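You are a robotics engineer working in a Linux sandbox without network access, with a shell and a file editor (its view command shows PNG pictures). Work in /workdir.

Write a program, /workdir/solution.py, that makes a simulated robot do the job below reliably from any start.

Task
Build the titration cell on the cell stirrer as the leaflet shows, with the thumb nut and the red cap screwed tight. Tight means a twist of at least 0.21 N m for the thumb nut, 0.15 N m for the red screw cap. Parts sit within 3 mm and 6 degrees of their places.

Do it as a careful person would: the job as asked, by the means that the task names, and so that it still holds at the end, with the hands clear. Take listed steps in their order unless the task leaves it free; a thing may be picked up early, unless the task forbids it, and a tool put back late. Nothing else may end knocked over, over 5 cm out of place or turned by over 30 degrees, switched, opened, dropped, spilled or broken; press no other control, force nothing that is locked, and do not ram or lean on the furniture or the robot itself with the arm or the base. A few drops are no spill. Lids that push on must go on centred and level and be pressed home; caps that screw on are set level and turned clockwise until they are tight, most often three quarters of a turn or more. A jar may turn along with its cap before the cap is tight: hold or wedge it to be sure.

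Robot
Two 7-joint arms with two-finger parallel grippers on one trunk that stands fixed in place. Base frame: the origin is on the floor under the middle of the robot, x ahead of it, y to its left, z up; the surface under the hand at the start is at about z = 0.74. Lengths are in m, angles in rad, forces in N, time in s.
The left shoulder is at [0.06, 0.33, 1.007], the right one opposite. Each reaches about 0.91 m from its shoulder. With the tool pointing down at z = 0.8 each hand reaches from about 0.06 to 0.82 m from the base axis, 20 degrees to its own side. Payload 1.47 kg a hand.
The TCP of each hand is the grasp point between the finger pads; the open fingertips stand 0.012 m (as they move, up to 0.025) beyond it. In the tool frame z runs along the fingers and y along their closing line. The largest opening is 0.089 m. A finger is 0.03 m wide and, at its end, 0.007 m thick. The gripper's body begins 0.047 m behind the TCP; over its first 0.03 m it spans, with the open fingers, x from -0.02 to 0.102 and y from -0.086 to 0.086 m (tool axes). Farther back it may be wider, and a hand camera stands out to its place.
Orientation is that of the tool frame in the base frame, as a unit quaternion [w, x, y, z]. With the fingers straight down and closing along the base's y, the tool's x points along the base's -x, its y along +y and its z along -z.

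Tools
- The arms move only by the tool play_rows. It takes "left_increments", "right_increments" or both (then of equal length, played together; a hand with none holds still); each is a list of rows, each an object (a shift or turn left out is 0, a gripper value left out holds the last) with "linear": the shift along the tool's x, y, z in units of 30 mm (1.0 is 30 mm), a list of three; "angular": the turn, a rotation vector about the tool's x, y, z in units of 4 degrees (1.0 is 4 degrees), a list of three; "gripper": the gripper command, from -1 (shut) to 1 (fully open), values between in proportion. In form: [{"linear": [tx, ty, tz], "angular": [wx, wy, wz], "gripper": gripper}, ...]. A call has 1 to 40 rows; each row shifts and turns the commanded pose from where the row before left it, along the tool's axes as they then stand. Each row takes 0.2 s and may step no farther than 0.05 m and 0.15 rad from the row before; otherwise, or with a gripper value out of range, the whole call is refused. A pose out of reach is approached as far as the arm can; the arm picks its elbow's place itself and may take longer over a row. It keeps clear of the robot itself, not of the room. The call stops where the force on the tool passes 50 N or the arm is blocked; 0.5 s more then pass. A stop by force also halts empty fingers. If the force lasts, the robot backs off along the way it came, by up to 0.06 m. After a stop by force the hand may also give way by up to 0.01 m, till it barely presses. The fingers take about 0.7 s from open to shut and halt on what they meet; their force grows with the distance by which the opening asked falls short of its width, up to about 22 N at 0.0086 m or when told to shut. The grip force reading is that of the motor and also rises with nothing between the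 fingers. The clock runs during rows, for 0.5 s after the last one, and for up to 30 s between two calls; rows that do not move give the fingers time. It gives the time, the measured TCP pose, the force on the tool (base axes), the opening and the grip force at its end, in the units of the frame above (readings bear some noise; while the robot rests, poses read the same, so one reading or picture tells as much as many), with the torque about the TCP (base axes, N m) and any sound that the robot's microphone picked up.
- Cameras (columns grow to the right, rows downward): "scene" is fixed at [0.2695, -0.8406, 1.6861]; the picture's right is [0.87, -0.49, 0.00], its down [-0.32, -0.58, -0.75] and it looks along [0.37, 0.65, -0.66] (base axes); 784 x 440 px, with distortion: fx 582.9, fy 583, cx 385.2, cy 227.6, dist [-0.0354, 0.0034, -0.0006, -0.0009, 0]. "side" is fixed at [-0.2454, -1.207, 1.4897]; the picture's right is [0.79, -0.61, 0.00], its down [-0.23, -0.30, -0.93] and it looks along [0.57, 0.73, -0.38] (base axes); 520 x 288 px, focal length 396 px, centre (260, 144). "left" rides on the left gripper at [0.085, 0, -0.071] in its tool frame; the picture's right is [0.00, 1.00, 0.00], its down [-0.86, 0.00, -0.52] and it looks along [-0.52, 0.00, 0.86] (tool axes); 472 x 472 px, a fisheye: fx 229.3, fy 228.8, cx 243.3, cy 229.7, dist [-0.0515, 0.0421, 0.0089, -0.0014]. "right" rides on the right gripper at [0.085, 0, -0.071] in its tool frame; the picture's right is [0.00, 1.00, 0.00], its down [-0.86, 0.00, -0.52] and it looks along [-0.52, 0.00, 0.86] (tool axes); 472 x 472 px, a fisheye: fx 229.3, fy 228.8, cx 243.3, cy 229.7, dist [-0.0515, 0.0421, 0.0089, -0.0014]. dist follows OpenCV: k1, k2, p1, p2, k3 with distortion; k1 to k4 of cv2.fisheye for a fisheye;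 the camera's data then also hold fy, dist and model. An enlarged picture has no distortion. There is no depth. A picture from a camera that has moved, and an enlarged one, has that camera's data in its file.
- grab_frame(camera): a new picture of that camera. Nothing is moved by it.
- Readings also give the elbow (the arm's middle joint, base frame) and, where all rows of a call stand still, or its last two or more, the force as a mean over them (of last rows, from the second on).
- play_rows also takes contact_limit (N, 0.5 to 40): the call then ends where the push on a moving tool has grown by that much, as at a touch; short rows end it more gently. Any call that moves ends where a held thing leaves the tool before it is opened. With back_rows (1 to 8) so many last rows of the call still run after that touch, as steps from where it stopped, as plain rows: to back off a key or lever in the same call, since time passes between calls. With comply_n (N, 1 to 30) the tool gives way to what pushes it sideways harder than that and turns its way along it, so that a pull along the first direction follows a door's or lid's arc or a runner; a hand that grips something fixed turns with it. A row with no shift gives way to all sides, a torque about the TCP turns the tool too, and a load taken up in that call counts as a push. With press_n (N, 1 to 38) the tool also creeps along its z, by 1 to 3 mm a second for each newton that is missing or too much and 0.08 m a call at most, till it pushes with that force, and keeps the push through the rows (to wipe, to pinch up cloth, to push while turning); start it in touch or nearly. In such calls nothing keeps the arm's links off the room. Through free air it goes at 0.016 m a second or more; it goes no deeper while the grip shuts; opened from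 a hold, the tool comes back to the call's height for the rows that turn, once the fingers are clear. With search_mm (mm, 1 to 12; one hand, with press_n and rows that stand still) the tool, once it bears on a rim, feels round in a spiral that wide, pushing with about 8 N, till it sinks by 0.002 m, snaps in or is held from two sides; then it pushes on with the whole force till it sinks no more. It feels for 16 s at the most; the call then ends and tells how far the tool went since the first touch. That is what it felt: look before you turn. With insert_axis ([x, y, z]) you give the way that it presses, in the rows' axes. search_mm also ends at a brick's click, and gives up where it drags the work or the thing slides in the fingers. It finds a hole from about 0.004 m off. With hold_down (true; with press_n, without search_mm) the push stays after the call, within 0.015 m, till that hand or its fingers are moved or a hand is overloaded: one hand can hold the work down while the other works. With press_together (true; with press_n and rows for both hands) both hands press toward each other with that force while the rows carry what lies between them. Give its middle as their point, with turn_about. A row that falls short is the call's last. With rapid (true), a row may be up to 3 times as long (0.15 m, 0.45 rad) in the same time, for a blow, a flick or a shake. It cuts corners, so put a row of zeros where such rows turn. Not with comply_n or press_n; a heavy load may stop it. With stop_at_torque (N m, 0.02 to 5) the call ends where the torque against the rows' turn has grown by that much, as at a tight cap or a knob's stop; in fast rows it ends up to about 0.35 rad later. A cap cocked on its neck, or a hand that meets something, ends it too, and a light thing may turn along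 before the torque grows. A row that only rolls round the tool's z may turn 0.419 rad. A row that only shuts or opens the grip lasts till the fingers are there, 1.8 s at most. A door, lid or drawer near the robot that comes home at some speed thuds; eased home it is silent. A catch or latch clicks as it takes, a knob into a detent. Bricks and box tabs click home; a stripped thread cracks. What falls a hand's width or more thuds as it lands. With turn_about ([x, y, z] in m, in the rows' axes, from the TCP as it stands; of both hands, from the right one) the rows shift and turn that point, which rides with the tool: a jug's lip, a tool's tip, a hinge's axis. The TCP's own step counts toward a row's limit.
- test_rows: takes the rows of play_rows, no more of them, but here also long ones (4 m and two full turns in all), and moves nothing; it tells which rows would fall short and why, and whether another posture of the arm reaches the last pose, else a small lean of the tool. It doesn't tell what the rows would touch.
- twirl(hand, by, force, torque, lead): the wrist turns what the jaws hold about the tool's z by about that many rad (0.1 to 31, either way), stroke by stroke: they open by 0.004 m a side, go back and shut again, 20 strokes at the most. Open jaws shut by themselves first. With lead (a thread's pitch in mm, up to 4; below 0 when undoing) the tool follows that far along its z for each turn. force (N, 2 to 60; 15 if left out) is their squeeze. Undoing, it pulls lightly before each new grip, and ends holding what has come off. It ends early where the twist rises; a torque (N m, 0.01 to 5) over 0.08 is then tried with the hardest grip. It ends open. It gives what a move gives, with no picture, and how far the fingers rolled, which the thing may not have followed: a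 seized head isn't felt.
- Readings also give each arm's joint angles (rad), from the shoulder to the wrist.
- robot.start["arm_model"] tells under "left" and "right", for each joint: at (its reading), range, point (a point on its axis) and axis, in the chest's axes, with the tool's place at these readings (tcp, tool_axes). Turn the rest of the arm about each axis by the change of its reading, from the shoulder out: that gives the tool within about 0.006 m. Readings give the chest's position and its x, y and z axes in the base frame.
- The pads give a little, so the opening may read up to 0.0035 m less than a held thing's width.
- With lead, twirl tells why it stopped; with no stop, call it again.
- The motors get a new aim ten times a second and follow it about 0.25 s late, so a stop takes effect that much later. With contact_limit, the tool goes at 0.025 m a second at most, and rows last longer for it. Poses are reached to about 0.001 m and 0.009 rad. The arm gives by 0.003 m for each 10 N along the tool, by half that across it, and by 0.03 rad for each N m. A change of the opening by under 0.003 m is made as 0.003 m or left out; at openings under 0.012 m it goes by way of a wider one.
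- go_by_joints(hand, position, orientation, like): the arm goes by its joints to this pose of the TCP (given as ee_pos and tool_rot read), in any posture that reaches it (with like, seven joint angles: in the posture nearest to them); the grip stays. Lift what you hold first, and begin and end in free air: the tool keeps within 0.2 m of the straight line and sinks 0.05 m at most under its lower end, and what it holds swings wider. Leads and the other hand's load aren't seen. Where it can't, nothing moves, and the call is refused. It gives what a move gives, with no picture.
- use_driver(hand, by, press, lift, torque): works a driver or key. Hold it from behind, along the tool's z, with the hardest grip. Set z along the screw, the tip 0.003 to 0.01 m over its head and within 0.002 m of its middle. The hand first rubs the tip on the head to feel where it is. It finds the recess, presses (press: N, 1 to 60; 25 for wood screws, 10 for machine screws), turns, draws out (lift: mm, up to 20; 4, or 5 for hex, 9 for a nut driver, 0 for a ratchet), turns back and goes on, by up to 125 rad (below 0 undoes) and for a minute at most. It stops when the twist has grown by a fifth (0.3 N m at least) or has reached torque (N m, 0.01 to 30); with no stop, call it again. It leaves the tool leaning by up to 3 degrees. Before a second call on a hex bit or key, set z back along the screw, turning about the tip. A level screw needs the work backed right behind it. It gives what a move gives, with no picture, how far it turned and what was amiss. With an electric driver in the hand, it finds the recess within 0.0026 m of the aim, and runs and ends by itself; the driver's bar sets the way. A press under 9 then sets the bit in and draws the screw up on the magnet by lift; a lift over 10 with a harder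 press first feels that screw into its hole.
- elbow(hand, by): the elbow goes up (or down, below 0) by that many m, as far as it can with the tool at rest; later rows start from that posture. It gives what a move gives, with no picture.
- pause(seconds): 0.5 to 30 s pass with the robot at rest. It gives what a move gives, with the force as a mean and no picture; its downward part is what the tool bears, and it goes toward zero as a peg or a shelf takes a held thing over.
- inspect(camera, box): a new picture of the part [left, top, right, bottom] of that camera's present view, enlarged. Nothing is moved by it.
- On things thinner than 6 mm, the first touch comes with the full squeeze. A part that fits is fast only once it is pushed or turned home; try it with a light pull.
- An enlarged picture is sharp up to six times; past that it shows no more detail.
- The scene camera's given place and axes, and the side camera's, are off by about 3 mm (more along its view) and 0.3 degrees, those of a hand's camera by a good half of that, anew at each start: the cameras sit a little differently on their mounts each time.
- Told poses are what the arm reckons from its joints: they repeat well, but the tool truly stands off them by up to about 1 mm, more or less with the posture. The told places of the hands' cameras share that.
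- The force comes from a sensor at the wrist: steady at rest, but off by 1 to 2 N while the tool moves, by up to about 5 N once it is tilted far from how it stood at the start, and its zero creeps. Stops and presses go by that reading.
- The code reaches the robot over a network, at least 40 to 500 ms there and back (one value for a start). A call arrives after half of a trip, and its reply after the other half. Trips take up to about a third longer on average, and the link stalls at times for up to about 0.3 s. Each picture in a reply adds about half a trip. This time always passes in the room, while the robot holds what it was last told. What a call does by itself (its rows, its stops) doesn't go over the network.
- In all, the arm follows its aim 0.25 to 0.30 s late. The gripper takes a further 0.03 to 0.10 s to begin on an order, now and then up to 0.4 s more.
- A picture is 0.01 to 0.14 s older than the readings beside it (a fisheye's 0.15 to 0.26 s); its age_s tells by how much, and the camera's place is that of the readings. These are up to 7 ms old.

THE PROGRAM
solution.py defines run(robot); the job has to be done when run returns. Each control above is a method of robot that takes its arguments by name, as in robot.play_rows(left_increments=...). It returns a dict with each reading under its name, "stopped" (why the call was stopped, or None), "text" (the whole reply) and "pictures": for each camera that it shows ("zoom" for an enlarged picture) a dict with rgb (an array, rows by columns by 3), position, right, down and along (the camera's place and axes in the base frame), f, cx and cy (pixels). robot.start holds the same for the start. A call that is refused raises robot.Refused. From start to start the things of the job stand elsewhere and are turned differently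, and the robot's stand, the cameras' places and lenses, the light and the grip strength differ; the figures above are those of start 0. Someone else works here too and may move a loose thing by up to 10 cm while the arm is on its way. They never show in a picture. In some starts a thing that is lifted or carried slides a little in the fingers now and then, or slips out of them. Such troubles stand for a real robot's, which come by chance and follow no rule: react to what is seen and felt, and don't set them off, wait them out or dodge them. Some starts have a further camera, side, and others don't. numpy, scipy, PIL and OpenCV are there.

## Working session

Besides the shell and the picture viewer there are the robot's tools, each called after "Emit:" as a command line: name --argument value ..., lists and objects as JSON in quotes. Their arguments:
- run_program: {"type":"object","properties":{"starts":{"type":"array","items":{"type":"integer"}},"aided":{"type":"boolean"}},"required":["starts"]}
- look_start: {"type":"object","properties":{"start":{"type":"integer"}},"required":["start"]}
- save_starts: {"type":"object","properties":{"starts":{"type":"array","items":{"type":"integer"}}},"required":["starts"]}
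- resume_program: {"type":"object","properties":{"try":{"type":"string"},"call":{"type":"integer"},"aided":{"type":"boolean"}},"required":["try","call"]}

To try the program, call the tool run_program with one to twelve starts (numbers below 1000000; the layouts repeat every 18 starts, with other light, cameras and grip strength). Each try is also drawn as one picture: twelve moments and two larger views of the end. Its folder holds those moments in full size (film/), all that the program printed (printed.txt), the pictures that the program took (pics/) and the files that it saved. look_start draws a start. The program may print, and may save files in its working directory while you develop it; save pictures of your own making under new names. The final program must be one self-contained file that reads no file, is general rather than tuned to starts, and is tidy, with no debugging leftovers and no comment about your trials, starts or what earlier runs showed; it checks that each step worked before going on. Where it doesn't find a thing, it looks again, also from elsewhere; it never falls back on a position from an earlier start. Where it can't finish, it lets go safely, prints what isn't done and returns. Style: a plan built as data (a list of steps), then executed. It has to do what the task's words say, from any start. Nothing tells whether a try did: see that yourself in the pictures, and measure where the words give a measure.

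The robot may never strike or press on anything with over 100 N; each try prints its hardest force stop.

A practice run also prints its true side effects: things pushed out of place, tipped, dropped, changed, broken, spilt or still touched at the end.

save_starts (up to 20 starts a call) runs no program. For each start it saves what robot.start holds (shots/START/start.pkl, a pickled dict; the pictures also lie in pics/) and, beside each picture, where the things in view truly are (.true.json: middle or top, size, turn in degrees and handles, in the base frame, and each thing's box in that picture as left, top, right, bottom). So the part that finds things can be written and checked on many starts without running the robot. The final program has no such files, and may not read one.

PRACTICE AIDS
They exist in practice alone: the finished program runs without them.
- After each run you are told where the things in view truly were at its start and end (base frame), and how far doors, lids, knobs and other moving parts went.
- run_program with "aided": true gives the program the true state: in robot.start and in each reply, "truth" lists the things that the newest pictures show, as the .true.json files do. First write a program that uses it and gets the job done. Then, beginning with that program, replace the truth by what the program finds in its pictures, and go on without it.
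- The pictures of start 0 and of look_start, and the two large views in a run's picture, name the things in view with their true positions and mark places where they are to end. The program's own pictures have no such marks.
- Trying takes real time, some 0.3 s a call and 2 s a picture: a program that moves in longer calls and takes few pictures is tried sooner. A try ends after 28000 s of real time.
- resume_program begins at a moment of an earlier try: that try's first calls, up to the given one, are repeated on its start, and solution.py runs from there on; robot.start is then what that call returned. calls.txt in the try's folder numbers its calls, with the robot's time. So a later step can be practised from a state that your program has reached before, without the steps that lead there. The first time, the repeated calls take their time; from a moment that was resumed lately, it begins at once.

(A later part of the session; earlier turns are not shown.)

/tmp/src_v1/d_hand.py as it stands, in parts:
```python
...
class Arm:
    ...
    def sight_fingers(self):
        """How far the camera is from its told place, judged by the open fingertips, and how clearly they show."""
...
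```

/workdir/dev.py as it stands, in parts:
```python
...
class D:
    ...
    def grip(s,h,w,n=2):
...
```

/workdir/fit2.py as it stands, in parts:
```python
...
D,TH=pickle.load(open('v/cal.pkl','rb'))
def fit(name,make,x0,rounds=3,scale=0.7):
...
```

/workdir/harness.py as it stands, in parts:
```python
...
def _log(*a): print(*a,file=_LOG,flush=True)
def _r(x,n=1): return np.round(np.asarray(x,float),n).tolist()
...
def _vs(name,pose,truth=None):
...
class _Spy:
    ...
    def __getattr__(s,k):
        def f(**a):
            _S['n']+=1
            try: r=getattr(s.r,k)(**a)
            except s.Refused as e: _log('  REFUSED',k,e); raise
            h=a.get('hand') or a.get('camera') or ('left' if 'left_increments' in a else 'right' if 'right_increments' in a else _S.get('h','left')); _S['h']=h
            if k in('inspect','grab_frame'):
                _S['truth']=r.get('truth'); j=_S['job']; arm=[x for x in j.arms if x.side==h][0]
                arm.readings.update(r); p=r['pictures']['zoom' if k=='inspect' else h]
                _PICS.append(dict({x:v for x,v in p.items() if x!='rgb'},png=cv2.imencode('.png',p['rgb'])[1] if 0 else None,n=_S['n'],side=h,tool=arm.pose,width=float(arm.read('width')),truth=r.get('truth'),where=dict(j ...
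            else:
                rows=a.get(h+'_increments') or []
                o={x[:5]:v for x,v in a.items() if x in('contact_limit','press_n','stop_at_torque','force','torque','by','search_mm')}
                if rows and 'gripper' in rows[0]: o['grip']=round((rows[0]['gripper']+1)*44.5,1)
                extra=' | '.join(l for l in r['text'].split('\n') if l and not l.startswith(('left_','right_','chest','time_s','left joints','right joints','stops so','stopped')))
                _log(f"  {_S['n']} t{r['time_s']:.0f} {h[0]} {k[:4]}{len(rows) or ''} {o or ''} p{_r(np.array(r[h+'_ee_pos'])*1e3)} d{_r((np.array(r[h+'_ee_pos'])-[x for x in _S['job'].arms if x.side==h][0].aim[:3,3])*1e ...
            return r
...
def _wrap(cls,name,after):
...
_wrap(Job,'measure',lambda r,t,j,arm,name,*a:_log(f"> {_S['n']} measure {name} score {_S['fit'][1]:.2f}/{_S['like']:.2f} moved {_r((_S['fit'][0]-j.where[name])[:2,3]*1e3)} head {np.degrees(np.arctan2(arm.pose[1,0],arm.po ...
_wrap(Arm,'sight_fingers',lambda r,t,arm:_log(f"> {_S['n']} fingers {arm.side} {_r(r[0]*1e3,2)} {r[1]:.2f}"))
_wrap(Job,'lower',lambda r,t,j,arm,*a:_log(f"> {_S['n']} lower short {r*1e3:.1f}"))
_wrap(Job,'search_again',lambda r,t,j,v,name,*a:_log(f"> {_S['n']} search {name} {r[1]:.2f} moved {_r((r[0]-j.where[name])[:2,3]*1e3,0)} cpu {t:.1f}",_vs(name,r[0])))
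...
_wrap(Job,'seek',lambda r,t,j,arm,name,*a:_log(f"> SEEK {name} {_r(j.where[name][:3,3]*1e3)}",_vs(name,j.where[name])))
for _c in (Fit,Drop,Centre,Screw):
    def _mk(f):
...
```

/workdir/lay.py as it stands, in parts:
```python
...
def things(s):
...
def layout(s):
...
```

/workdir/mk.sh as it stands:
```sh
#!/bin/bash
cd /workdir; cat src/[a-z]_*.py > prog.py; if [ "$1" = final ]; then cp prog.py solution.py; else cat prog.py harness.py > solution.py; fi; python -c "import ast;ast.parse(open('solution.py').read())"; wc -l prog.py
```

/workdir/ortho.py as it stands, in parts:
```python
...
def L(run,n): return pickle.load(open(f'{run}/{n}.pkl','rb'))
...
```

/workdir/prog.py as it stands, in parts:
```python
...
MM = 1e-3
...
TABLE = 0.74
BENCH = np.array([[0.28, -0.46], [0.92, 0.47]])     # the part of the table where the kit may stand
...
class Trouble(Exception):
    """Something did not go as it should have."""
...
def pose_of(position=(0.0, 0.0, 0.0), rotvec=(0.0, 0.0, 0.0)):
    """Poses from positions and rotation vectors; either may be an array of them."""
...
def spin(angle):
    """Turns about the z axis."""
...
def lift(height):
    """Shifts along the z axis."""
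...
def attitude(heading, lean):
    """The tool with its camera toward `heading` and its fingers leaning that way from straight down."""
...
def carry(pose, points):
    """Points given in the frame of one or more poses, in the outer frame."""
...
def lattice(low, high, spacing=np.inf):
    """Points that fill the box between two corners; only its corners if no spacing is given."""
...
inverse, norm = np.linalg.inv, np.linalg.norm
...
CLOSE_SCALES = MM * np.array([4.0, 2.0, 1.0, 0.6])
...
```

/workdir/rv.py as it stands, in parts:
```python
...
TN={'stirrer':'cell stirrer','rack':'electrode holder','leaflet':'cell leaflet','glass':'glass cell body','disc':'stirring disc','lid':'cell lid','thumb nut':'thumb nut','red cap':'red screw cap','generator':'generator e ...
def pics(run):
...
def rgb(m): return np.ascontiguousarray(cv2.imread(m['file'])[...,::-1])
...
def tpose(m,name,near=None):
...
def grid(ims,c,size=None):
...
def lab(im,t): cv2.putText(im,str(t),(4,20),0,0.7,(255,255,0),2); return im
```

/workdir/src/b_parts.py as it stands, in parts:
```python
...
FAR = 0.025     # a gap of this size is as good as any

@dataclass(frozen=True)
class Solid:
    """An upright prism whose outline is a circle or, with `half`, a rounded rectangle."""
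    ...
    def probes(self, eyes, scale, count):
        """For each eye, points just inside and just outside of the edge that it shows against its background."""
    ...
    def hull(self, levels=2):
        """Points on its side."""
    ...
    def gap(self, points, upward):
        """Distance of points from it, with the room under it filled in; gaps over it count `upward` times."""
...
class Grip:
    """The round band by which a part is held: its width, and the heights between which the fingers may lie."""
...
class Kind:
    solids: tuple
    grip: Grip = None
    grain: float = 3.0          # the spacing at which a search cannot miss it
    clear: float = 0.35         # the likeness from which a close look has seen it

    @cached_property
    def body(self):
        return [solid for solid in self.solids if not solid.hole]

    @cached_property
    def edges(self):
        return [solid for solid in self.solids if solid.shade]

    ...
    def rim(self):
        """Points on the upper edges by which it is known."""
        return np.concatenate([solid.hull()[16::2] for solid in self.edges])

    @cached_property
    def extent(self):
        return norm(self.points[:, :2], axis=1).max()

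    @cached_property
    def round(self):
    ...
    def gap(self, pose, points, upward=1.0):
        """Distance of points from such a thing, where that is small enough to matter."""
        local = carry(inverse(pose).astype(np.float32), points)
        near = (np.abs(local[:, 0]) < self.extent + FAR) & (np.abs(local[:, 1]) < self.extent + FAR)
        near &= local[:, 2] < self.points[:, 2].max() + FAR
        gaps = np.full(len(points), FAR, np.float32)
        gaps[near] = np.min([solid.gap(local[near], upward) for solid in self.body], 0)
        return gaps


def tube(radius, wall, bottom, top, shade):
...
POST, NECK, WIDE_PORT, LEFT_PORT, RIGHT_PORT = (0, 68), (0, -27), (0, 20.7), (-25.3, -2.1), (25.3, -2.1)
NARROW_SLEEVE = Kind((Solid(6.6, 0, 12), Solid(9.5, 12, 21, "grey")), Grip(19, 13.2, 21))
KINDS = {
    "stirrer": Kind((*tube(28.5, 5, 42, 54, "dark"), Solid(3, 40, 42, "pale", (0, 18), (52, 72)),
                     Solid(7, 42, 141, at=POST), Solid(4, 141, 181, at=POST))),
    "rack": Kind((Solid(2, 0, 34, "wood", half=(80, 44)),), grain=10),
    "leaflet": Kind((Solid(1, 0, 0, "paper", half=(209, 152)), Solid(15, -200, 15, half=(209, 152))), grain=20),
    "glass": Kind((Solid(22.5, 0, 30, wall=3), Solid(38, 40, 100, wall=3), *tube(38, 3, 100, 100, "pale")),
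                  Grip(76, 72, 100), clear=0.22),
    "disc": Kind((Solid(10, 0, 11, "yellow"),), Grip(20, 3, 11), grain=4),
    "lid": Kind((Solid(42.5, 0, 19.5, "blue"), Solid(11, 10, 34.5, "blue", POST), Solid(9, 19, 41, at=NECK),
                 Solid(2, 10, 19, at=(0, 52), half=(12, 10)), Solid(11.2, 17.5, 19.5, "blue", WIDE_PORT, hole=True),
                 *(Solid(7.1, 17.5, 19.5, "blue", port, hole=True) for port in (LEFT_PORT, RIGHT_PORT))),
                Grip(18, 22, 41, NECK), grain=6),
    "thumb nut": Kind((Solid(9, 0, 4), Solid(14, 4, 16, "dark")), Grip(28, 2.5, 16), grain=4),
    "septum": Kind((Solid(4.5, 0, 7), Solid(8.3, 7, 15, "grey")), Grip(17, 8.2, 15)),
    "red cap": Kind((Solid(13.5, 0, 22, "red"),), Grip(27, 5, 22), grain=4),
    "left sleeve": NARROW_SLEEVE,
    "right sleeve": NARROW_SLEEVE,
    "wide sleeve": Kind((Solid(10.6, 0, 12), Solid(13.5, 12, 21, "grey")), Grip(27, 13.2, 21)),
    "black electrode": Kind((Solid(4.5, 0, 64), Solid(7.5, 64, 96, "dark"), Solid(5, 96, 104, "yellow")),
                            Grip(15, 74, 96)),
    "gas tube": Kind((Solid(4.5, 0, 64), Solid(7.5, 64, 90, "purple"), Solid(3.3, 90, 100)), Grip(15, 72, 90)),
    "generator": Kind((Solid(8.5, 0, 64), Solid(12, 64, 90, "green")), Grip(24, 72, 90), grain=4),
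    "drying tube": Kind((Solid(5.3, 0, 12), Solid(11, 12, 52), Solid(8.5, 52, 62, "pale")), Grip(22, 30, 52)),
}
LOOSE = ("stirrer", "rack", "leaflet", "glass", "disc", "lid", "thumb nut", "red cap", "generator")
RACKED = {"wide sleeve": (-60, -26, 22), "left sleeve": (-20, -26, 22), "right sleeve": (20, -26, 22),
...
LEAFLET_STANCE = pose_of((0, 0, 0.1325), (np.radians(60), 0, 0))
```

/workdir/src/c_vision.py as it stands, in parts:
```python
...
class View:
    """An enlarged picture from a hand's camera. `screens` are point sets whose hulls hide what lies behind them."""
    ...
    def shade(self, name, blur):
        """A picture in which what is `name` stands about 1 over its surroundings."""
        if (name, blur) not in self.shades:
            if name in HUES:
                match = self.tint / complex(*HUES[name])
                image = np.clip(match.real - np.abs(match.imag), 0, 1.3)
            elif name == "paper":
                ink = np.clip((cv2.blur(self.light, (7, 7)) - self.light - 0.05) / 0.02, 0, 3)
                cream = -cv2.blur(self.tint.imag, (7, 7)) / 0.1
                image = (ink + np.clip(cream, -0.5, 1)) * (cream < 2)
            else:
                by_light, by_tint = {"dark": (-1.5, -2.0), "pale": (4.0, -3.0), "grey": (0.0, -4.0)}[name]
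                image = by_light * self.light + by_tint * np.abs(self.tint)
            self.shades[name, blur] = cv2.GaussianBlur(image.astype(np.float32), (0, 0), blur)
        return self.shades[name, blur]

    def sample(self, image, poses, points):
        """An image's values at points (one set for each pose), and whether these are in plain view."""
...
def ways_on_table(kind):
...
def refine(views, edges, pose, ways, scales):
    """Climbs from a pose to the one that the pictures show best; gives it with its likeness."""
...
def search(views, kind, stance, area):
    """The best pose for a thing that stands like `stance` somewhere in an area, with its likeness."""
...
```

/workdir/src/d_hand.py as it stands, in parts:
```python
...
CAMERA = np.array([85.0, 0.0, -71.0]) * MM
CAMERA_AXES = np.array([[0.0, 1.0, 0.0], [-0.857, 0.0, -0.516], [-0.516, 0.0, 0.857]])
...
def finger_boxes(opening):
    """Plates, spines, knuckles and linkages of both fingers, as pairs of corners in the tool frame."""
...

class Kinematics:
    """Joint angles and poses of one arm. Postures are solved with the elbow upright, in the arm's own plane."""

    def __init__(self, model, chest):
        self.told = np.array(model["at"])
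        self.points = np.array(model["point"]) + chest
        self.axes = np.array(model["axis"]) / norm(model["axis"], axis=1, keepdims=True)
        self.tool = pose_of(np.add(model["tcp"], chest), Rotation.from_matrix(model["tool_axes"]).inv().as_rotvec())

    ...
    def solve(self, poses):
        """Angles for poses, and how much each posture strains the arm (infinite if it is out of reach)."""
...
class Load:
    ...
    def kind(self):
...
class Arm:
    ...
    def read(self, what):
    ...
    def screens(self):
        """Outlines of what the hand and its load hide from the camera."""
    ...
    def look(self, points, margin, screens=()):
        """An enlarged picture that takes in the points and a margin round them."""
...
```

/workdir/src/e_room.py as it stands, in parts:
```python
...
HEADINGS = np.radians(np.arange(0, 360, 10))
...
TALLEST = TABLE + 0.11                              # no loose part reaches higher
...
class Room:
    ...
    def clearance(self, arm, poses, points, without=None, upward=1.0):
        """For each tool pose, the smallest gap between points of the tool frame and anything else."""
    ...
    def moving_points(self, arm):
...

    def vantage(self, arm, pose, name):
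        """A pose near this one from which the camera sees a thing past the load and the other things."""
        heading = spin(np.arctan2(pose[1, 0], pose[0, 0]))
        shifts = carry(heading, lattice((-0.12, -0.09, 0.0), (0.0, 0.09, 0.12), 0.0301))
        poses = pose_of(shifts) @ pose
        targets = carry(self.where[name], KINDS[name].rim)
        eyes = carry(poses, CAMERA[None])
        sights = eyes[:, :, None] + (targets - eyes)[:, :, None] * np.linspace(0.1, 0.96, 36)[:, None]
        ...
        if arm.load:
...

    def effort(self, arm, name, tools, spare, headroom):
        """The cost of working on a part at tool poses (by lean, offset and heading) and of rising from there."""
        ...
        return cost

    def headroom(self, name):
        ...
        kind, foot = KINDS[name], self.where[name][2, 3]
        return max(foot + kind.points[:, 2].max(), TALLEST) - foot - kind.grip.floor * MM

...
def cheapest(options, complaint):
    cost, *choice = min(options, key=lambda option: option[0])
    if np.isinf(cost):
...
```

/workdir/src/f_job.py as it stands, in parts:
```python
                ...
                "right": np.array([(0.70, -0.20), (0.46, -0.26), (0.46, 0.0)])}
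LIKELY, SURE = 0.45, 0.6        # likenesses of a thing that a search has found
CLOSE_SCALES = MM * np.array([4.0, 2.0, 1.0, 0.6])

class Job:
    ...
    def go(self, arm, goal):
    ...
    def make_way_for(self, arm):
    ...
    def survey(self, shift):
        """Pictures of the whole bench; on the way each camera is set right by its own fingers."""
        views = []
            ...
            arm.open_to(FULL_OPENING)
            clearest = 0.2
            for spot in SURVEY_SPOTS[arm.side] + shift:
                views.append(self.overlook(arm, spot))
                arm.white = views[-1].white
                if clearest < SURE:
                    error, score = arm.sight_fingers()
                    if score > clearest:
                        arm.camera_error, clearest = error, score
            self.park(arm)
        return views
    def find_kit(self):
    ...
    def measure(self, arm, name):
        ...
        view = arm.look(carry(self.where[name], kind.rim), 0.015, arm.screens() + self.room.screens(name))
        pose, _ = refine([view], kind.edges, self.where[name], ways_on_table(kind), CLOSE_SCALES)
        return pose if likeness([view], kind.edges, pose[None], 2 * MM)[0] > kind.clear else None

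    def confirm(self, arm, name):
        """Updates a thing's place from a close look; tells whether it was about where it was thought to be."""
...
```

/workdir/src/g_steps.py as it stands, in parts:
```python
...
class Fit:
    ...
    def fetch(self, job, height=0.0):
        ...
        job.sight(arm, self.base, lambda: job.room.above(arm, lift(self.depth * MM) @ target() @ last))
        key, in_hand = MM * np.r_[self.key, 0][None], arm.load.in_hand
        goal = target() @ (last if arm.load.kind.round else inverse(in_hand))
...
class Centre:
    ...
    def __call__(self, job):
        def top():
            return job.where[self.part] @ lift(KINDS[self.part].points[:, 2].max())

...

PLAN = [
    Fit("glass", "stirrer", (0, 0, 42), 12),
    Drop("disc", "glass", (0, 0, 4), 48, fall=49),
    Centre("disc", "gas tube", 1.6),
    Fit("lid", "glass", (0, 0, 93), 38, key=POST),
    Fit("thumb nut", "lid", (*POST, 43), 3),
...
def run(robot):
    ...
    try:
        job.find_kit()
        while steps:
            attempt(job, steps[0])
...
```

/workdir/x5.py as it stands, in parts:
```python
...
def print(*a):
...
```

```bash
cd /workdir; cat > t3.py <<'EOF'
from fit2 import *
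fit('stirrer',lambda x:(*tube(x[0],x[1],42,x[2],'dark'),Solid(3,42,42,'pale',(0,18),(x[3],x[4]))),[29.3,5.3,58,51.3,71.3])
import cal2
G=[m for m in D if m['name']=='glass']
for m in G: m['v']=view(m,TH[m['st'],m['side']])
edges=tube(38.1,3.3,100,100,'pale')
base=cal2.likeness
def mk(fn):
    def likeness(views, edges, poses, scale, count=32):
        total, seen = np.zeros(len(poses)), np.zeros(len(poses))
        for view in views:
            pixels = carry(view.lens, poses[:, :3, 3])
            blur = max(0.5, round(0.8 * scale * view.focal / np.median(pixels[:, 2])) / 2)
            eye = np.einsum("nji,nj->ni", poses[:, :3, :3], view.eye - poses[:, :3, 3])
            for edge in edges:
                (i, a), (o, b) = (view.sample(view.shade(edge.shade, blur), poses, points) for points in edge.probes(eye, scale, count))
                total += (fn(i-o)*a*b).sum(1); seen += (a*b).sum(1)
        return 1.4 * total / (seen + 0.4 * count * len(edges))
    return likeness
rng=np.random.default_rng(0)
for nm,fn in dict(plain=lambda d:np.tanh(1.5*d),hard=lambda d:np.tanh(5*d),pos=lambda d:np.tanh(1.5*d).clip(0),pos3=lambda d:np.tanh(4*d).clip(-0.1),absd=lambda d:np.tanh(1.5*abs(d)),abs3=lambda d:np.tanh(4*abs(d))).items():
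    cal2.likeness=L=mk(fn); E=[];S=[];F=[]
    for key in sorted({(m['st'],m['side']) for m in G}):
        g=[m for m in G if (m['st'],m['side'])==key]
        P=np.array([[refine([m['v']],edges,pose_of((*rng.normal(0,2.5e-3,2),0))@m['pose'],np.eye(6)[:2],CLOSE_SCALES)[0] for _ in range(3)] for m in g])
        c=np.median(P[...,:2,3],(0,1)); E+=list(norm(P[...,:2,3]-c,axis=2).ravel()*1e3)
        for m,p in zip(g,P):
            S.append(L([m['v']],edges,p[:1],2*MM)[0])
            q=refine([m['v']],edges,pose_of((0.02*np.cos(a:=rng.uniform(0,7)),0.02*np.sin(a),0))@p[0],np.eye(6)[:2],CLOSE_SCALES)[0]
            if norm(q[:2,3]-c)>0.004: F.append(L([m['v']],edges,q[None],2*MM)[0])
    print(nm,'err',np.percentile(E,[50,90,97,100]).round(2),'score',np.sort(S)[:5].round(2),'false',np.sort(F)[-4:].round(2))
EOF
python t3.py
```

```text
stirrer 34 start [29.3  5.3 58.  51.3 71.3] 0.622 mean [ 0.24 -0.15  0.04] sd [0.18 0.17 0.3 ]
   -> [29.2  5.3 57.8 50.9 70.8] 0.644 mean [ 0.2  -0.15 -0.01] sd [0.19 0.17 0.18]
plain err [ 0.22  0.58  2.94 16.54] score [0.12 0.19 0.2  0.27 0.3 ] false [0.1  0.1  0.11 0.17]
hard err [ 0.28  0.58  8.84 15.83] score [0.06 0.14 0.24 0.24 0.28] false [0.13 0.14 0.14 0.16]
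pos err [0.18 0.46 2.38 3.24] score [0.29 0.34 0.36 0.39 0.43] false [0.17 0.17 0.21 0.23]
pos3 err [ 0.18  0.56  2.9  15.48] score [0.43 0.44 0.47 0.56 0.59] false [0.25 0.26 0.27 0.29]
absd err [0.25 0.7  3.3  3.88] score [0.44 0.45 0.49 0.49 0.5 ] false [0.26 0.3  0.3  0.47]
abs3 err [0.22 0.62 2.58 3.37] score [0.59 0.61 0.7  0.73 0.73] false [0.52 0.54 0.58 0.63]
```

```bash
cd /workdir; cat > t4.py <<'EOF'
from fit2 import *
G=[m for m in D if m['name']=='glass']
for m in G: m['v']=view(m,TH[m['st'],m['side']])
edges=tube(38.1,3.3,100,100,'pale')
out=[]
for key in sorted({(m['st'],m['side']) for m in G}):
    g=[m for m in G if (m['st'],m['side'])==key]
    P=np.array([refine([m['v']],edges,m['pose'],np.eye(6)[:2],CLOSE_SCALES)[0] for m in g]); c=P[0].copy(); c[:2,3]=np.median(P[:,:2,3],0)
    for m in g: out.append((likeness([m['v']],edges,c[None],2*MM)[0],m,c))
out.sort(key=lambda o:o[0]); ims=[]
for s,m,c in out[:4]:
    v=m['v']; ims.append(lab(v.rgb.copy(),f"{m['st']} {s:.2f}"))
    l=cv2.GaussianBlur(v.light,(0,0),1); l=l-np.median(l); ims.append(np.dstack([np.clip(128+500*l,0,255).astype(np.uint8)]*3))
    t=cv2.GaussianBlur(np.dstack([v.tint.real,v.tint.imag]),(0,0),2); ims.append(np.clip(128+2000*np.dstack([t[...,0],0*l,t[...,1]]),0,255).astype(np.uint8))
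grid(ims,3,380)
EOF
python t4.py
```

```text
(no output)
```

View /workdir/v/a.png

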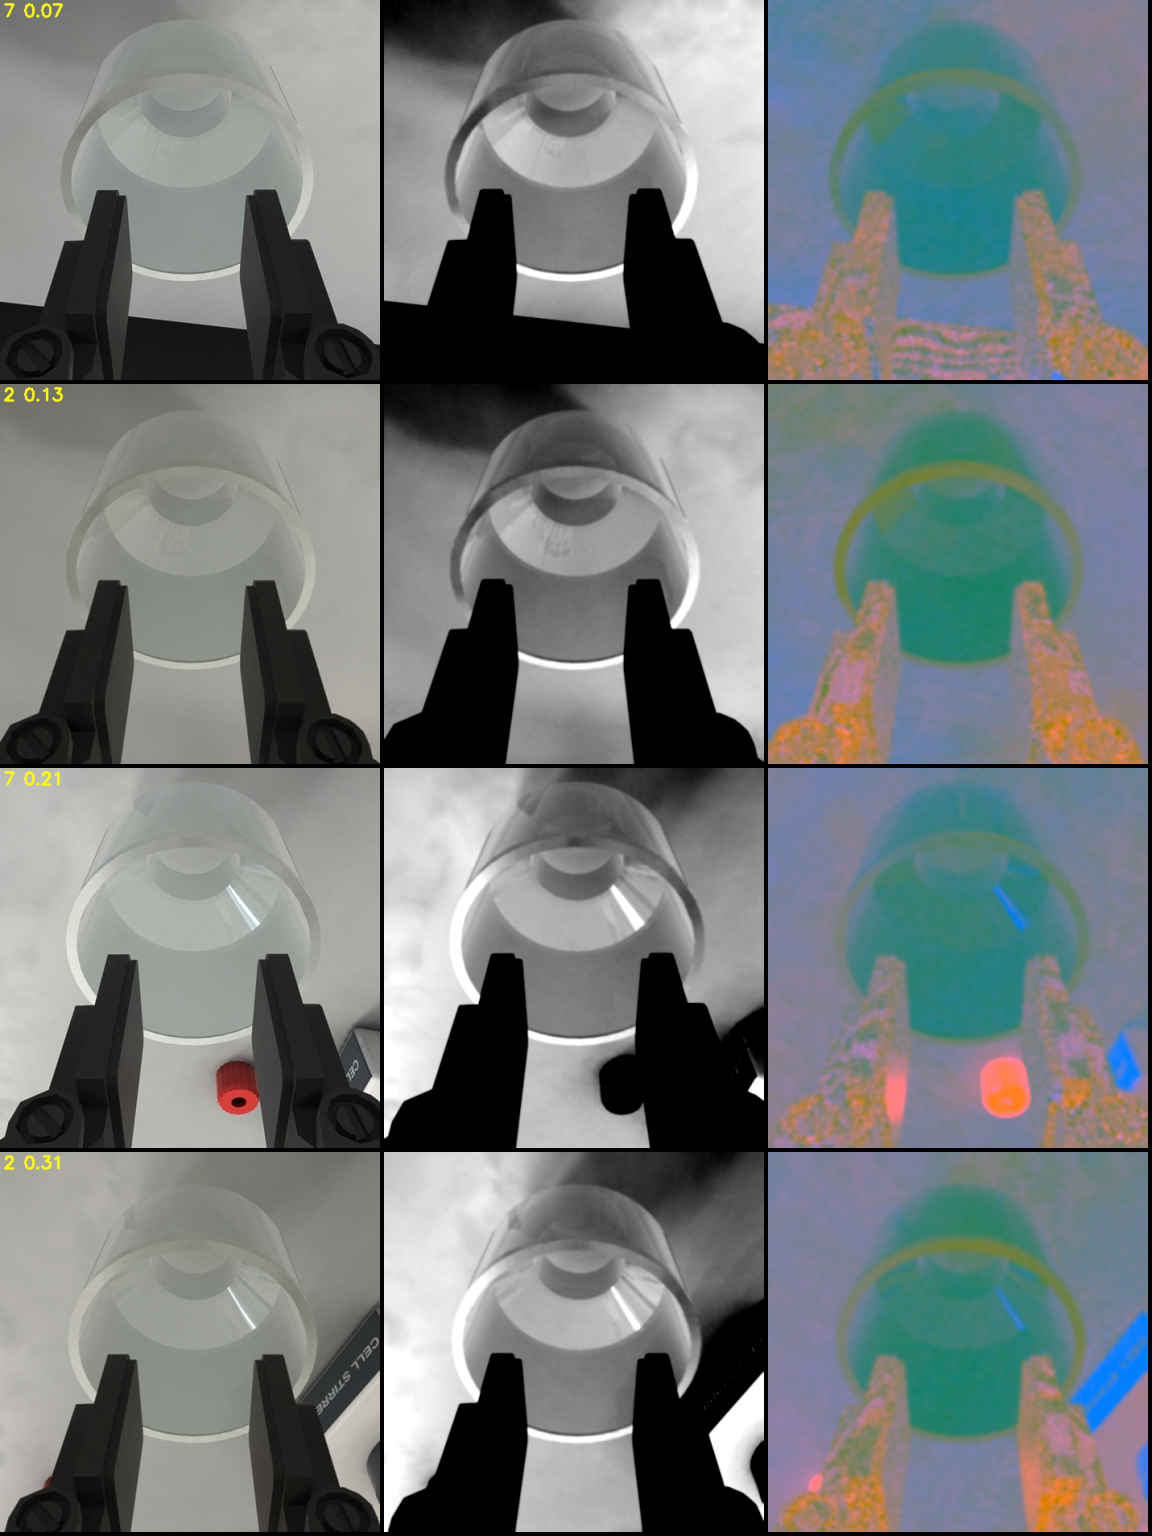

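```bash
cd /workdir; cat > t5.py <<'EOF'
from fit2 import *
import cal2
G=[m for m in D if m['name']=='glass']
for m in G: m['v']=view(m,TH[m['st'],m['side']])
# on the stirrer and wide views
X=[]
for run in ['024_start4']+[f'025_start{s}' for s in (2,4,7,13)]:
    for m in pics(run):
        t=tpose(m,'glass')
        if t is None or m['load']=='glass': continue
        if ('overlook' in m['why'] or (run[:3]=='024' and t[2,3]>0.76)):
            m['v']=view(m); u=carry(m['v'].lens,carry(t,np.array([[0,0,0.1]])))[0]; u=u[:2]/u[2]
            if u.min()>60 and u.max()<410 and m['v'].open[int(u[1]),int(u[0])]+('measure' in m['why'])>0: m['pose']=t; X.append(m)
print(len(X),sum('measure' in m['why'] for m in X))
edges=tube(38.1,3.3,100,100,'rim')
rng=np.random.default_rng(0)
def setshade(v,a,b,c):
    v.shades={}; v.img=(a*v.light-b*v.tint.imag+c*v.tint.real).astype(np.float32)
    def shade(name,blur):
        if blur not in v.shades: v.shades[blur]=cv2.GaussianBlur(v.img,(0,0),blur)
        return v.shades[blur]
    v.shade=shade
for a,b,c in [(4,0,0),(4,20,0),(2,20,0),(2,30,0),(1,20,0),(2,20,10),(2,30,10),(3,30,10),(0,30,0)]:
    for m in G+X: setshade(m['v'],a,b,c)
    E=[];S=[];F=[];L=likeness
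    for key in sorted({(m['st'],m['side']) for m in G}):
        g=[m for m in G if (m['st'],m['side'])==key]
        P=np.array([[refine([m['v']],edges,pose_of((*rng.normal(0,2.5e-3,2),0))@m['pose'],np.eye(6)[:2],CLOSE_SCALES)[0] for _ in range(2)] for m in g])
        cc=np.median(P[...,:2,3],(0,1)); E+=list(norm(P[...,:2,3]-cc,axis=2).ravel()*1e3)
        for m,p in zip(g,P):
            S.append(L([m['v']],edges,p[:1],2*MM)[0])
            q=refine([m['v']],edges,pose_of((0.02*np.cos(an:=rng.uniform(0,7)),0.02*np.sin(an),0))@p[0],np.eye(6)[:2],CLOSE_SCALES)[0]
            if norm(q[:2,3]-cc)>0.004: F.append(L([m['v']],edges,q[None],2*MM)[0])
    W=[refine([m['v']],edges,m['pose'],np.eye(6)[:2],(3*MM,1.5*MM))[1] for m in X if 'measure' not in m['why']]
    C=[refine([m['v']],edges,m['pose'],np.eye(6)[:2],(3*MM,2*MM))[1] for m in X if 'measure' in m['why']]
    print((a,b,c),'err',np.percentile(E,[50,90,100]).round(2),'score',np.sort(S)[:3].round(2),'false',np.sort(F)[-2:].round(2),'wide',np.percentile(W,[0,25,50]).round(2),'on',np.percentile(C,[0,25,50]).round(2))
EOF
python t5.py
```

```text
15 8
(4, 0, 0) err [0.21 0.62 3.38] score [0.18 0.19 0.25] false [0.09 0.1 ] wide [0.75 0.86 0.86] on [0.5  0.61 0.73]
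(4, 20, 0) err [0.17 0.56 0.91] score [0.34 0.37 0.55] false [0.11 0.12] wide [0.83 0.89 0.9 ] on [0.67 0.74 0.85]
(2, 20, 0) err [0.16 0.45 9.22] score [0.08 0.37 0.4 ] false [0.11 0.18] wide [0.63 0.65 0.68] on [0.62 0.68 0.75]
(2, 30, 0) err [0.25 0.52 0.87] score [0.47 0.53 0.54] false [0.11 0.12] wide [0.65 0.67 0.68] on [0.7  0.75 0.82]
(1, 20, 0) err [0.24 0.57 0.87] score [0.34 0.35 0.41] false [0.08 0.16] wide [0.38 0.41 0.44] on [0.51 0.59 0.65]
(2, 20, 10) err [ 0.29  0.55 11.98] score [-0.02  0.41  0.43] false [0.09 0.1 ] wide [0.6  0.67 0.72] on [0.58 0.64 0.7 ]
(2, 30, 10) err [ 0.25  0.6  19.41] score [-0.    0.03  0.51] false [0.13 0.13] wide [0.66 0.69 0.72] on [0.66 0.73 0.78]
(3, 30, 10) err [0.24 0.5  0.89] score [0.5  0.53 0.61] false [0.11 0.12] wide [0.77 0.82 0.86] on [0.72 0.77 0.82]
(0, 30, 0) err [ 0.35  1.11 12.36] score [0.07 0.24 0.28] false [0.08 0.11] wide [0.14 0.22 0.24] on [0.44 0.52 0.54]
```

```bash
cd /workdir; python - <<'EOF'
def sub(f,*pairs):
    s=open(f).read()
    for a,b in pairs:
        assert s.count(a)==1,(f,a,s.count(a))
        s=s.replace(a,b)
    open(f,'w').write(s)
open('ed.py','w').write('''def sub(f,*pairs):
    s=open(f).read()
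    for a,b in pairs:
        assert s.count(a)==1,(f,a,s.count(a))
        s=s.replace(a,b)
    open(f,'w').write(s)
def cut(f,a,b,new=''):
    s=open(f).read(); i=s.index(a); j=s.index(b,i) if b else len(s); open(f,'w').write(s[:i]+new+s[j:])
''')
from ed import cut
cut('src/b_parts.py','NARROW_SLEEVE =','LOOSE =','''NARROW_SLEEVE = Kind((Solid(6.6, 0, 12), Solid(9.5, 12, 21, "grey")), Grip(19, 13.2, 21))
KINDS = {
    "stirrer": Kind((*tube(29.2, 5.3, 42, 58, "dark"), Solid(3, 42, 42, "pale", (0, 18), (51, 71)),
                     Solid(3, 0, 40, "", (0, 18), (52, 72)), Solid(7, 42, 141, at=POST), Solid(4, 141, 181, at=POST))),
    "rack": Kind((Solid(2, 0, 34, "wood", half=(80, 44)),), grain=10),
    "leaflet": Kind((Solid(1, 0, 0, "paper", half=(209, 152)), Solid(15, -200, 15, half=(209, 152))), grain=20),
    "glass": Kind((Solid(22.5, 0, 30, wall=3), Solid(38, 40, 100, wall=3), *tube(38.1, 3.3, 100, 100, "rim")),
                  Grip(76, 72, 100)),
    "disc": Kind((Solid(8, 0, 11), Solid(9.6, 1.7, 10.3, "yellow")), Grip(20, 3, 11), grain=4),
    "lid": Kind((Solid(43.2, 1.5, 18.7, "blue"), Solid(11.2, 15, 34.1, "blue", POST), Solid(9, 19, 41, at=NECK),
                 Solid(2, 10, 19, at=(0, 52), half=(12, 10)), Solid(11.2, 17.5, 20.5, "blue", WIDE_PORT, hole=True),
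                 *(Solid(7.1, 17.5, 20.5, "blue", port, hole=True) for port in (LEFT_PORT, RIGHT_PORT))),
                Grip(18, 22, 41, NECK), grain=6),
    "thumb nut": Kind((Solid(9, 0, 4), Solid(13.9, 4, 15.5, "dark")), Grip(28, 2.5, 16), grain=4),
    "septum": Kind((Solid(4.5, 0, 7), Solid(8.6, 7.5, 14.8, "grey")), Grip(17, 8.2, 15)),
    "red cap": Kind((Solid(13.4, 0.5, 19, "red"), Solid(12, 19, 22)), Grip(27, 5, 20), grain=4),
    "left sleeve": NARROW_SLEEVE,
    "right sleeve": NARROW_SLEEVE,
    "wide sleeve": Kind((Solid(10.6, 0, 12), Solid(13.5, 12, 21, "grey")), Grip(27, 13.2, 21)),
    "black electrode": Kind((Solid(4.5, 0, 64), Solid(7.6, 65, 94, "dark"), Solid(5, 96, 103, "yellow")),
                            Grip(15, 74, 95)),
    "gas tube": Kind((Solid(4.5, 0, 64), Solid(7.4, 64.7, 89.3, "purple"), Solid(3.3, 90, 100)), Grip(15, 72, 90)),
    "generator": Kind((Solid(8.5, 0, 64), Solid(11.8, 64.6, 90, "green")), Grip(24, 72, 90), grain=4),
    "drying tube": Kind((Solid(5.3, 0, 12), Solid(11, 12, 52), Solid(8.5, 52, 62, "pale")), Grip(22, 30, 52)),
}
''')
sub('src/b_parts.py',("    clear: float = 0.35         # the likeness from which a close look has seen it\n",""),
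("""        return np.concatenate([solid.hull()[16::2] for solid in self.edges])
""","""        return np.concatenate([solid.hull()[16::2] for solid in self.edges])

    @cached_property
    def height(self):
        return self.points[:, 2].max()
"""),("self.points[:, 2].max() + FAR","self.height + FAR"))
sub('src/c_vision.py',('''            elif name == "paper":''','''            elif name == "rim":
                image = 3 * self.light + 8 * self.tint.real - 28 * self.tint.imag
            elif name == "paper":'''))
cut('src/e_room.py','    def vantage(','    def effort(','''    def hidden(self, arm, poses, name):
        """For each tool pose, the share of a thing's edges that the load or other things hide from the camera."""
        targets = carry(self.where[name], KINDS[name].rim)
        eyes = carry(poses, CAMERA[None])
        sights = eyes[:, :, None] + (targets - eyes)[:, :, None] * np.linspace(0.1, 0.96, 36)[:, None]
        sights = sights.reshape(len(poses), -1, 3)
        hidden = np.min([KINDS[other].gap(at, sights.reshape(-1, 3)) for other, at in self.where.items()
                         if other != name], 0) < 0
        if arm.load:
            hidden |= arm.load.kind.gap(arm.load.in_hand, carry(inverse(poses), sights).reshape(-1, 3)) < 2 * MM
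        return hidden.reshape(len(poses), len(targets), -1).any(2).mean(1)

    def vantage(self, arm, pose, name):
        """A pose near this one from which the camera sees a thing past the load and the other things."""
        heading = spin(np.arctan2(pose[1, 0], pose[0, 0]))
        shifts = carry(heading, lattice((-0.12, -0.09, 0.0), (0.0, 0.09, 0.12), 0.0301))
        poses = pose_of(shifts) @ pose
        toward = carry(inverse(poses) @ self.where[name], KINDS[name].rim).mean(1) - CAMERA
        askew = np.arccos(toward @ CAMERA_AXES[2] / norm(toward, axis=1) * 0.999)
        cost = 4 * self.hidden(arm, poses, name) + 6 * norm(shifts, axis=1) + askew ** 2
        cost += 0.3 * arm.kinematics.solve(poses)[1]
        cost[self.clearance(arm, poses, self.moving_points(arm)) < 0.015] = np.inf
        return poses[cost.argmin()] if np.isfinite(cost.min()) else pose

    def plan_calibration(self, arm):
        """A thing, and tool poses over it from which looks at it tell the most about the camera's error."""
        options = []
        for name in set(self.where) - {"rack", "leaflet", "glass", "black electrode", "drying tube"}:
            point, chosen = carry(self.where[name], KINDS[name].rim).mean(0), []
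            level = max(self.where[name][2, 3] + KINDS[name].height, TALLEST) + 0.05
            for back in (0.0, CAMERA[0]):
                poses = pose_of((*point[:2], level)) @ attitude(HEADINGS, 0.0) @ pose_of((-back, 0, 0))
                angles, strain = arm.kinematics.solve(poses)
                usable = np.flatnonzero((strain < 1.5) & (self.hidden(arm, poses, name) < 0.15)
                                        & (self.clearance(arm, poses, self.moving_points(arm)) > 0.015))
                usable = usable[np.argsort(angles[usable, 6] * (-1 if back else 1))]
                chosen += [poses[index] for index in usable[::max(1, (len(usable) - 1) // 2)]]
            if len(chosen) > 3:
                options.append((-np.linalg.slogdet(camera_equations(np.array(chosen), point)[0])[1], name, chosen))
        return cheapest(options, f"the {arm.side} camera has nothing to be set by")

''')
sub('src/e_room.py',("max(foot + kind.points[:, 2].max(), TALLEST)","max(foot + kind.height, TALLEST)"),
("min(options, key=lambda option: option[0])","min(options, key=lambda option: option[0], default=[np.inf])"))
sub('src/d_hand.py',('''class Kinematics:''','''def camera_equations(tools, point):
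    """Least squares for a camera's error, given looks at one point from several tool poses.

    Gives the normal matrix, and how the error would shift the point's apparent place from the mean, in each look.
    """
    rays, axes = (point - carry(tools, CAMERA[None])), np.swapaxes(tools[:, :3, :3], 1, 2)
    moves = np.concatenate([axes, np.cross(axes, rays)], 1)
    shifts = np.swapaxes(moves[..., 2:] * rays[..., :2] / rays[..., 2:] - moves[..., :2], 1, 2)
    shifts = (shifts - shifts.mean(0)).reshape(-1, 6)
    return shifts.T @ shifts + np.diag((0.2 * MM / np.repeat([2 * MM, 0.003], 3)) ** 2), shifts


class Kinematics:'''))
sub('src/f_job.py',('''        """Pictures of the whole bench; on the way each camera is set right by its own fingers."""''','''        """Pictures of the whole bench."""'''),
('''            clearest = 0.2
''',''),
('''                if clearest < SURE:
                    error, score = arm.sight_fingers()
                    if score > clearest:
                        arm.camera_error, clearest = error, score
''',''),
('''LIKELY, SURE = 0.45, 0.6        # likenesses of a thing that a search has found
CLOSE_SCALES = MM * np.array([4.0, 2.0, 1.0, 0.6])''','''SEEN, LIKELY, SURE = 0.33, 0.45, 0.6    # likenesses: of a thing in its place, and of one that a search has found
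CLOSE_SCALES = MM * np.array([3.0, 1.5, 0.7])'''),
('''        pose, _ = refine([view], kind.edges, self.where[name], ways_on_table(kind), CLOSE_SCALES)
        return pose if likeness([view], kind.edges, pose[None], 2 * MM)[0] > kind.clear else None
''','''        nearby = pose_of(MM * lattice((-9, -9, 0), (9, 9, 0), 3)) @ self.where[name]
        pose = nearby[likeness([view], kind.edges, nearby, 3 * MM).argmax()]
        pose, _ = refine([view], kind.edges, pose, ways_on_table(kind), CLOSE_SCALES)
        return pose if likeness([view], kind.edges, pose[None], 2 * MM)[0] > SEEN else None

    def check_hold(self, arm):
        """Looks how the held part now sits in the fingers."""
        load, tool = arm.load, arm.pose
        anchor = tool @ load.in_hand @ pose_of(MM * np.r_[load.kind.grip.at, load.kind.grip.top])
        view = arm.look(carry(tool @ load.in_hand, load.kind.rim), 0.012, arm.screens()[:len(finger_boxes(0)) + 1])
'''))
sub('src/g_steps.py',("KINDS[self.part].points[:, 2].max()","KINDS[self.part].height"),
('''@dataclass(frozen=True)
class Fit:''','''class Survey:
    """Finds the things of the kit."""

    def __str__(self):
        return "find the kit"

    def __call__(self, job):
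        job.find_kit()


@dataclass(frozen=True)
class Calibrate:
    """Finds how a camera sits on its hand, from looks at one thing while the hand turns and shifts over it."""
    side: str

    def __str__(self):
        return f"set the {self.side} camera"

    def __call__(self, job):
        arm = next(arm for arm in job.arms if arm.side == self.side)
        job.make_way_for(arm)
        name, poses = job.room.plan_calibration(arm)
        tools, points = [], []
        for pose in poses:
            job.go(arm, pose)
            if not job.confirm(arm, name):
                raise Trouble(f"the {name} does not stay where it is seen")
            tools.append(arm.pose)
            points.append(carry(job.where[name], KINDS[name].rim).mean(0))
        normal, shifts = camera_equations(np.array(tools), np.mean(points, 0))
        scatter = (points - np.mean(points, 0))[:, :2].ravel()
        error = np.linalg.solve(normal, shifts.T @ scatter)
        if np.abs(shifts @ error - scatter).max() > 0.8 * MM:
            raise Trouble(f"the looks at the {name} do not agree")
        arm.camera_error += error


@dataclass(frozen=True)
class Fit:'''),
('''        key, in_hand = MM''','''        job.check_hold(arm)
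        key, in_hand = MM'''),
('''PLAN = [
    Fit("glass", "stirrer", (0, 0, 42), 12),''','''PLAN = [
    Survey(),
    Calibrate("left"),
    Calibrate("right"),
    Fit("glass", "stirrer", (0, 0, 42), 16),'''),
('Fit("lid", "glass", (0, 0, 93), 38, key=POST)','Fit("lid", "stirrer", (0, 0, 135), 38, key=POST)'),
("        job.find_kit()\n        while","        while"))
sub('harness.py',('''_wrap(Arm,'sight_fingers',lambda r,t,arm:_log(f"> {_S['n']} fingers {arm.side} {_r(r[0]*1e3,2)} {r[1]:.2f}"))
''','''_wrap(Room,'plan_calibration',lambda r,t,ro,arm:_log(f"> calibration {r[0]} {len(r[1])} cost {_S['cost']:.1f} cpu {t:.1f}"))
_wrap(Calibrate,'__call__',lambda r,t,s,j:_log(f"> camera {s.side}",*[(_r(a.camera_error[:3]*1e3),_r(np.degrees(a.camera_error[3:]),2)) for a in j.arms if a.side==s.side]))
_wrap(Job,'check_hold',lambda r,t,j,arm:_log(f"> {_S['n']} hold {arm.load.name}",_vs(arm.load.name,arm.pose@arm.load.in_hand),f"head {np.degrees(np.arctan2(arm.pose[1,0],arm.pose[0,0])):.0f} w {arm.read('width')*1e3:.1f}"))
'''),("for _c in (Fit,","for _c in (Survey,Calibrate,Fit,"),("cam=arm.camera_error,","cam=arm.camera_error.copy(),"))
EOF
./mk.sh; cat tv.py | head -40
```

```text
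1223 prog.py
import sys,time
for f in 'a_base b_parts c_vision d_hand'.split(): exec(open(f'src/{f}.py').read())
from ortho import L,hcat,vcat,sv
from lay import layout
S=[0,1,2,3,5,6,7,8,9,10,12,13]
TN={'stirrer':'cell stirrer','rack':'electrode holder','leaflet':'cell leaflet','glass':'glass cell body','disc':'stirring disc','lid':'cell lid','thumb nut':'thumb nut','red cap':'red screw cap','generator':'generator electrode','septum':'rubber septum','wide sleeve':'wide joint sleeve','left sleeve':'narrow joint sleeve','right sleeve':'narrow joint sleeve','black electrode':'black indicator electrode','gas tube':'gas inlet tube','drying tube':'orange drying tube'}
def tpose(t,name):
    p=pose_of([t['centre'][0],t['centre'][1],t['foot_top_z'][0]])@spin(np.radians(t['yaw']))
    return p@pose_of((0,-0.018,0)) if name in('lid','stirrer') else p
def view(p,white=None):
    T=np.eye(4); T[:3,3],T[:3,:3]=p['tcp']
    v=View(p,np.zeros(3),[carry(T,lattice(a-0.004,b+0.004)) for a,b in np.sort(hand_boxes(p['width'])[:15],1)],white); v.rgb=p['rgb']; return v
def views(s): return [view(L(f'runs/014_start{s}',f'{h}{k}_z')) for h in('left','right') for k in range(3)]
def draw(im,v,kind,pose,col=(255,0,255)):
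    for so in kind.edges:
        for z in(so.top,so.bottom):
            P=np.c_[so.outline(48)[0],np.full(48,z*MM)]; u=carry(v.lens,carry(pose,P)); u=u[u[:,2]>0]; u=u[:,:2]/u[:,2:]
            for a in u:
                if abs(a).max()<2000: cv2.circle(im,tuple(a.round().astype(int)),0,col,-1)
if __name__=='__main__':
  names=sys.argv[1].split(',') if len(sys.argv)>1 else LOOSE
  for s in S:
    V=views(s); out=[]; t0=time.time(); ims=[v.rgb.copy() for v in V]
    for n in names:
        k=KINDS[n]; st=lift(TABLE)@(LEAFLET_STANCE if n=='leaflet' else np.eye(4))
        p,sc,two=search(V,k,st,BENCH,k.grain*MM/2)
        tr=[tpose(t,n) for t in layout(s) if t['name']==TN[n]]
        e=norm(tr[0][:2,3]-p[:2,3])*1e3 if tr else -1; dy=np.degrees(rotvec_of(inverse(tr[0])@p)[2]) if tr and not k.round else 0
        out.append(f"{n[:4]} {e:.0f}"+(f"/{dy:.0f}d" if not k.round else '')+f" {two[1]:.2f}|{two[0]:.2f}"+(f" {p[:2,3].round(3)} {np.degrees(np.arctan2(p[1,0],p[0,0])):.0f}" if n=='leaflet' else ''))
        for im,v in zip(ims,V): draw(im,v,k,p)
    print(s,'; '.join(out),f'{time.time()-t0:.0f}s'); sv(vcat([hcat(ims[:3]),hcat(ims[3:])]),f's{s}')
```

```bash
cd /workdir; cat > tv.py <<'EOF'
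exec(open('rv.py').read())
from ortho import L
from lay import layout
S=[0,1,2,3,5,6,7,8,9,10,12,13]
def tp(t,name):
    p=pose_of([t['centre'][0],t['centre'][1],t['foot_top_z'][0]])@spin(np.radians(t['yaw']))
    return p@pose_of((0,-0.018,0)) if name in('lid','stirrer') else p
def vw(p):
    T=np.eye(4); T[:3,3],T[:3,:3]=p['tcp']
    v=View(p,np.zeros(6),[carry(T,lattice(b.min(0)-MM,b.max(0)+MM)) for b in [*finger_boxes(p['width']),PALM]]); v.rgb=p['rgb']; return v
def views(s): return [vw(L(f'runs/014_start{s}',f'{h}{k}_z')) for h in('left','right') for k in range(3)]
_ref=refine; got=[]
def refine(*a):
    r=_ref(*a); got.append(r); return r
if __name__=='__main__':
  names=sys.argv[1].split(',') if len(sys.argv)>1 else LOOSE
  for s in S:
    V=views(s); out=[]; t0=time.time()
    for n in names:
        k=KINDS[n]; st=lift(TABLE)@(LEAFLET_STANCE if n=='leaflet' else np.eye(4)); got.clear()
        p,sc=search(V,k,st,BENCH); two=max([g[1] for g in got if norm(g[0][:2,3]-p[:2,3])>0.03]+[0])
        tr=[tp(t,n) for t in layout(s) if t['name']==TN[n]]
        e=norm(tr[0][:2,3]-p[:2,3])*1e3 if tr else -1
        out.append(f"{n[:4]} {e:.0f} {sc:.2f}|{two:.2f}")
    print(s,'; '.join(out),f'{time.time()-t0:.0f}s')
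EOF
python tv.py "stirrer,glass,disc,lid,thumb nut,red cap,generator"
```

```text
0 stir 3 0.84|0.21; glas 3 1.06|0.27; disc 2 1.07|0.20; lid 3 0.61|0.26; thum 2 1.08|0.39; red  2 0.95|0.00; gene 3 1.08|0.00 6s
1 stir 2 0.69|0.21; glas 2 0.87|0.20; disc 1 1.06|0.15; lid 1 0.72|0.36; thum 2 1.03|0.43; red  2 0.88|0.40; gene 4 0.86|0.00 6s
2 stir 4 0.83|0.17; glas 4 0.74|0.27; disc 3 1.04|0.16; lid 3 0.75|0.38; thum 4 1.04|0.39; red  4 0.83|0.00; gene 3 1.03|0.37 6s
3 stir 2 0.73|0.13; glas 3 0.93|0.24; disc 3 0.90|0.14; lid 2 0.71|0.38; thum 3 0.99|0.43; red  3 0.86|0.00; gene 2 0.85|0.22 6s
5 stir 2 0.95|0.26; glas 2 0.96|0.27; disc 2 0.99|0.14; lid 3 0.84|0.47; thum 2 1.09|0.52; red  3 0.86|0.15; gene 3 0.99|0.10 6s
6 stir 2 0.96|0.23; glas 1 1.07|0.26; disc 1 1.05|0.17; lid 1 0.62|0.35; thum 2 1.07|0.46; red  1 0.95|0.22; gene 1 0.99|0.10 6s
7 stir 1 0.85|0.18; glas 1 1.03|0.25; disc 0 1.09|0.14; lid 0 0.84|0.42; thum 1 1.09|0.37; red  1 0.89|0.00; gene 1 0.90|0.06 6s
8 stir 2 0.75|0.21; glas 1 0.88|0.24; disc 2 1.02|0.15; lid 2 0.71|0.37; thum 2 1.05|0.45; red  1 0.85|0.18; gene 1 0.93|0.33 6s
9 stir 2 0.73|0.21; glas 1 0.66|0.21; disc 1 1.01|0.12; lid 3 0.75|0.41; thum 2 0.96|0.40; red  1 0.87|0.26; gene 2 0.83|0.34 6s
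10 stir 2 0.76|0.24; glas 2 0.71|0.27; disc 1 1.02|0.15; lid 1 0.77|0.36; thum 1 1.03|0.42; red  1 0.86|0.20; gene 2 0.88|0.34 6s
12 stir 0 0.74|0.23; glas 1 0.91|0.27; disc 1 0.98|0.17; lid 1 0.73|0.36; thum 1 1.07|0.42; red  2 0.84|0.13; gene 0 1.04|0.00 6s
13 stir 1 0.75|0.19; glas 1 1.06|0.33; disc 1 0.97|0.13; lid 1 0.74|0.38; thum 2 0.88|0.68; red  1 0.81|0.20; gene 2 0.91|0.34 6s
```

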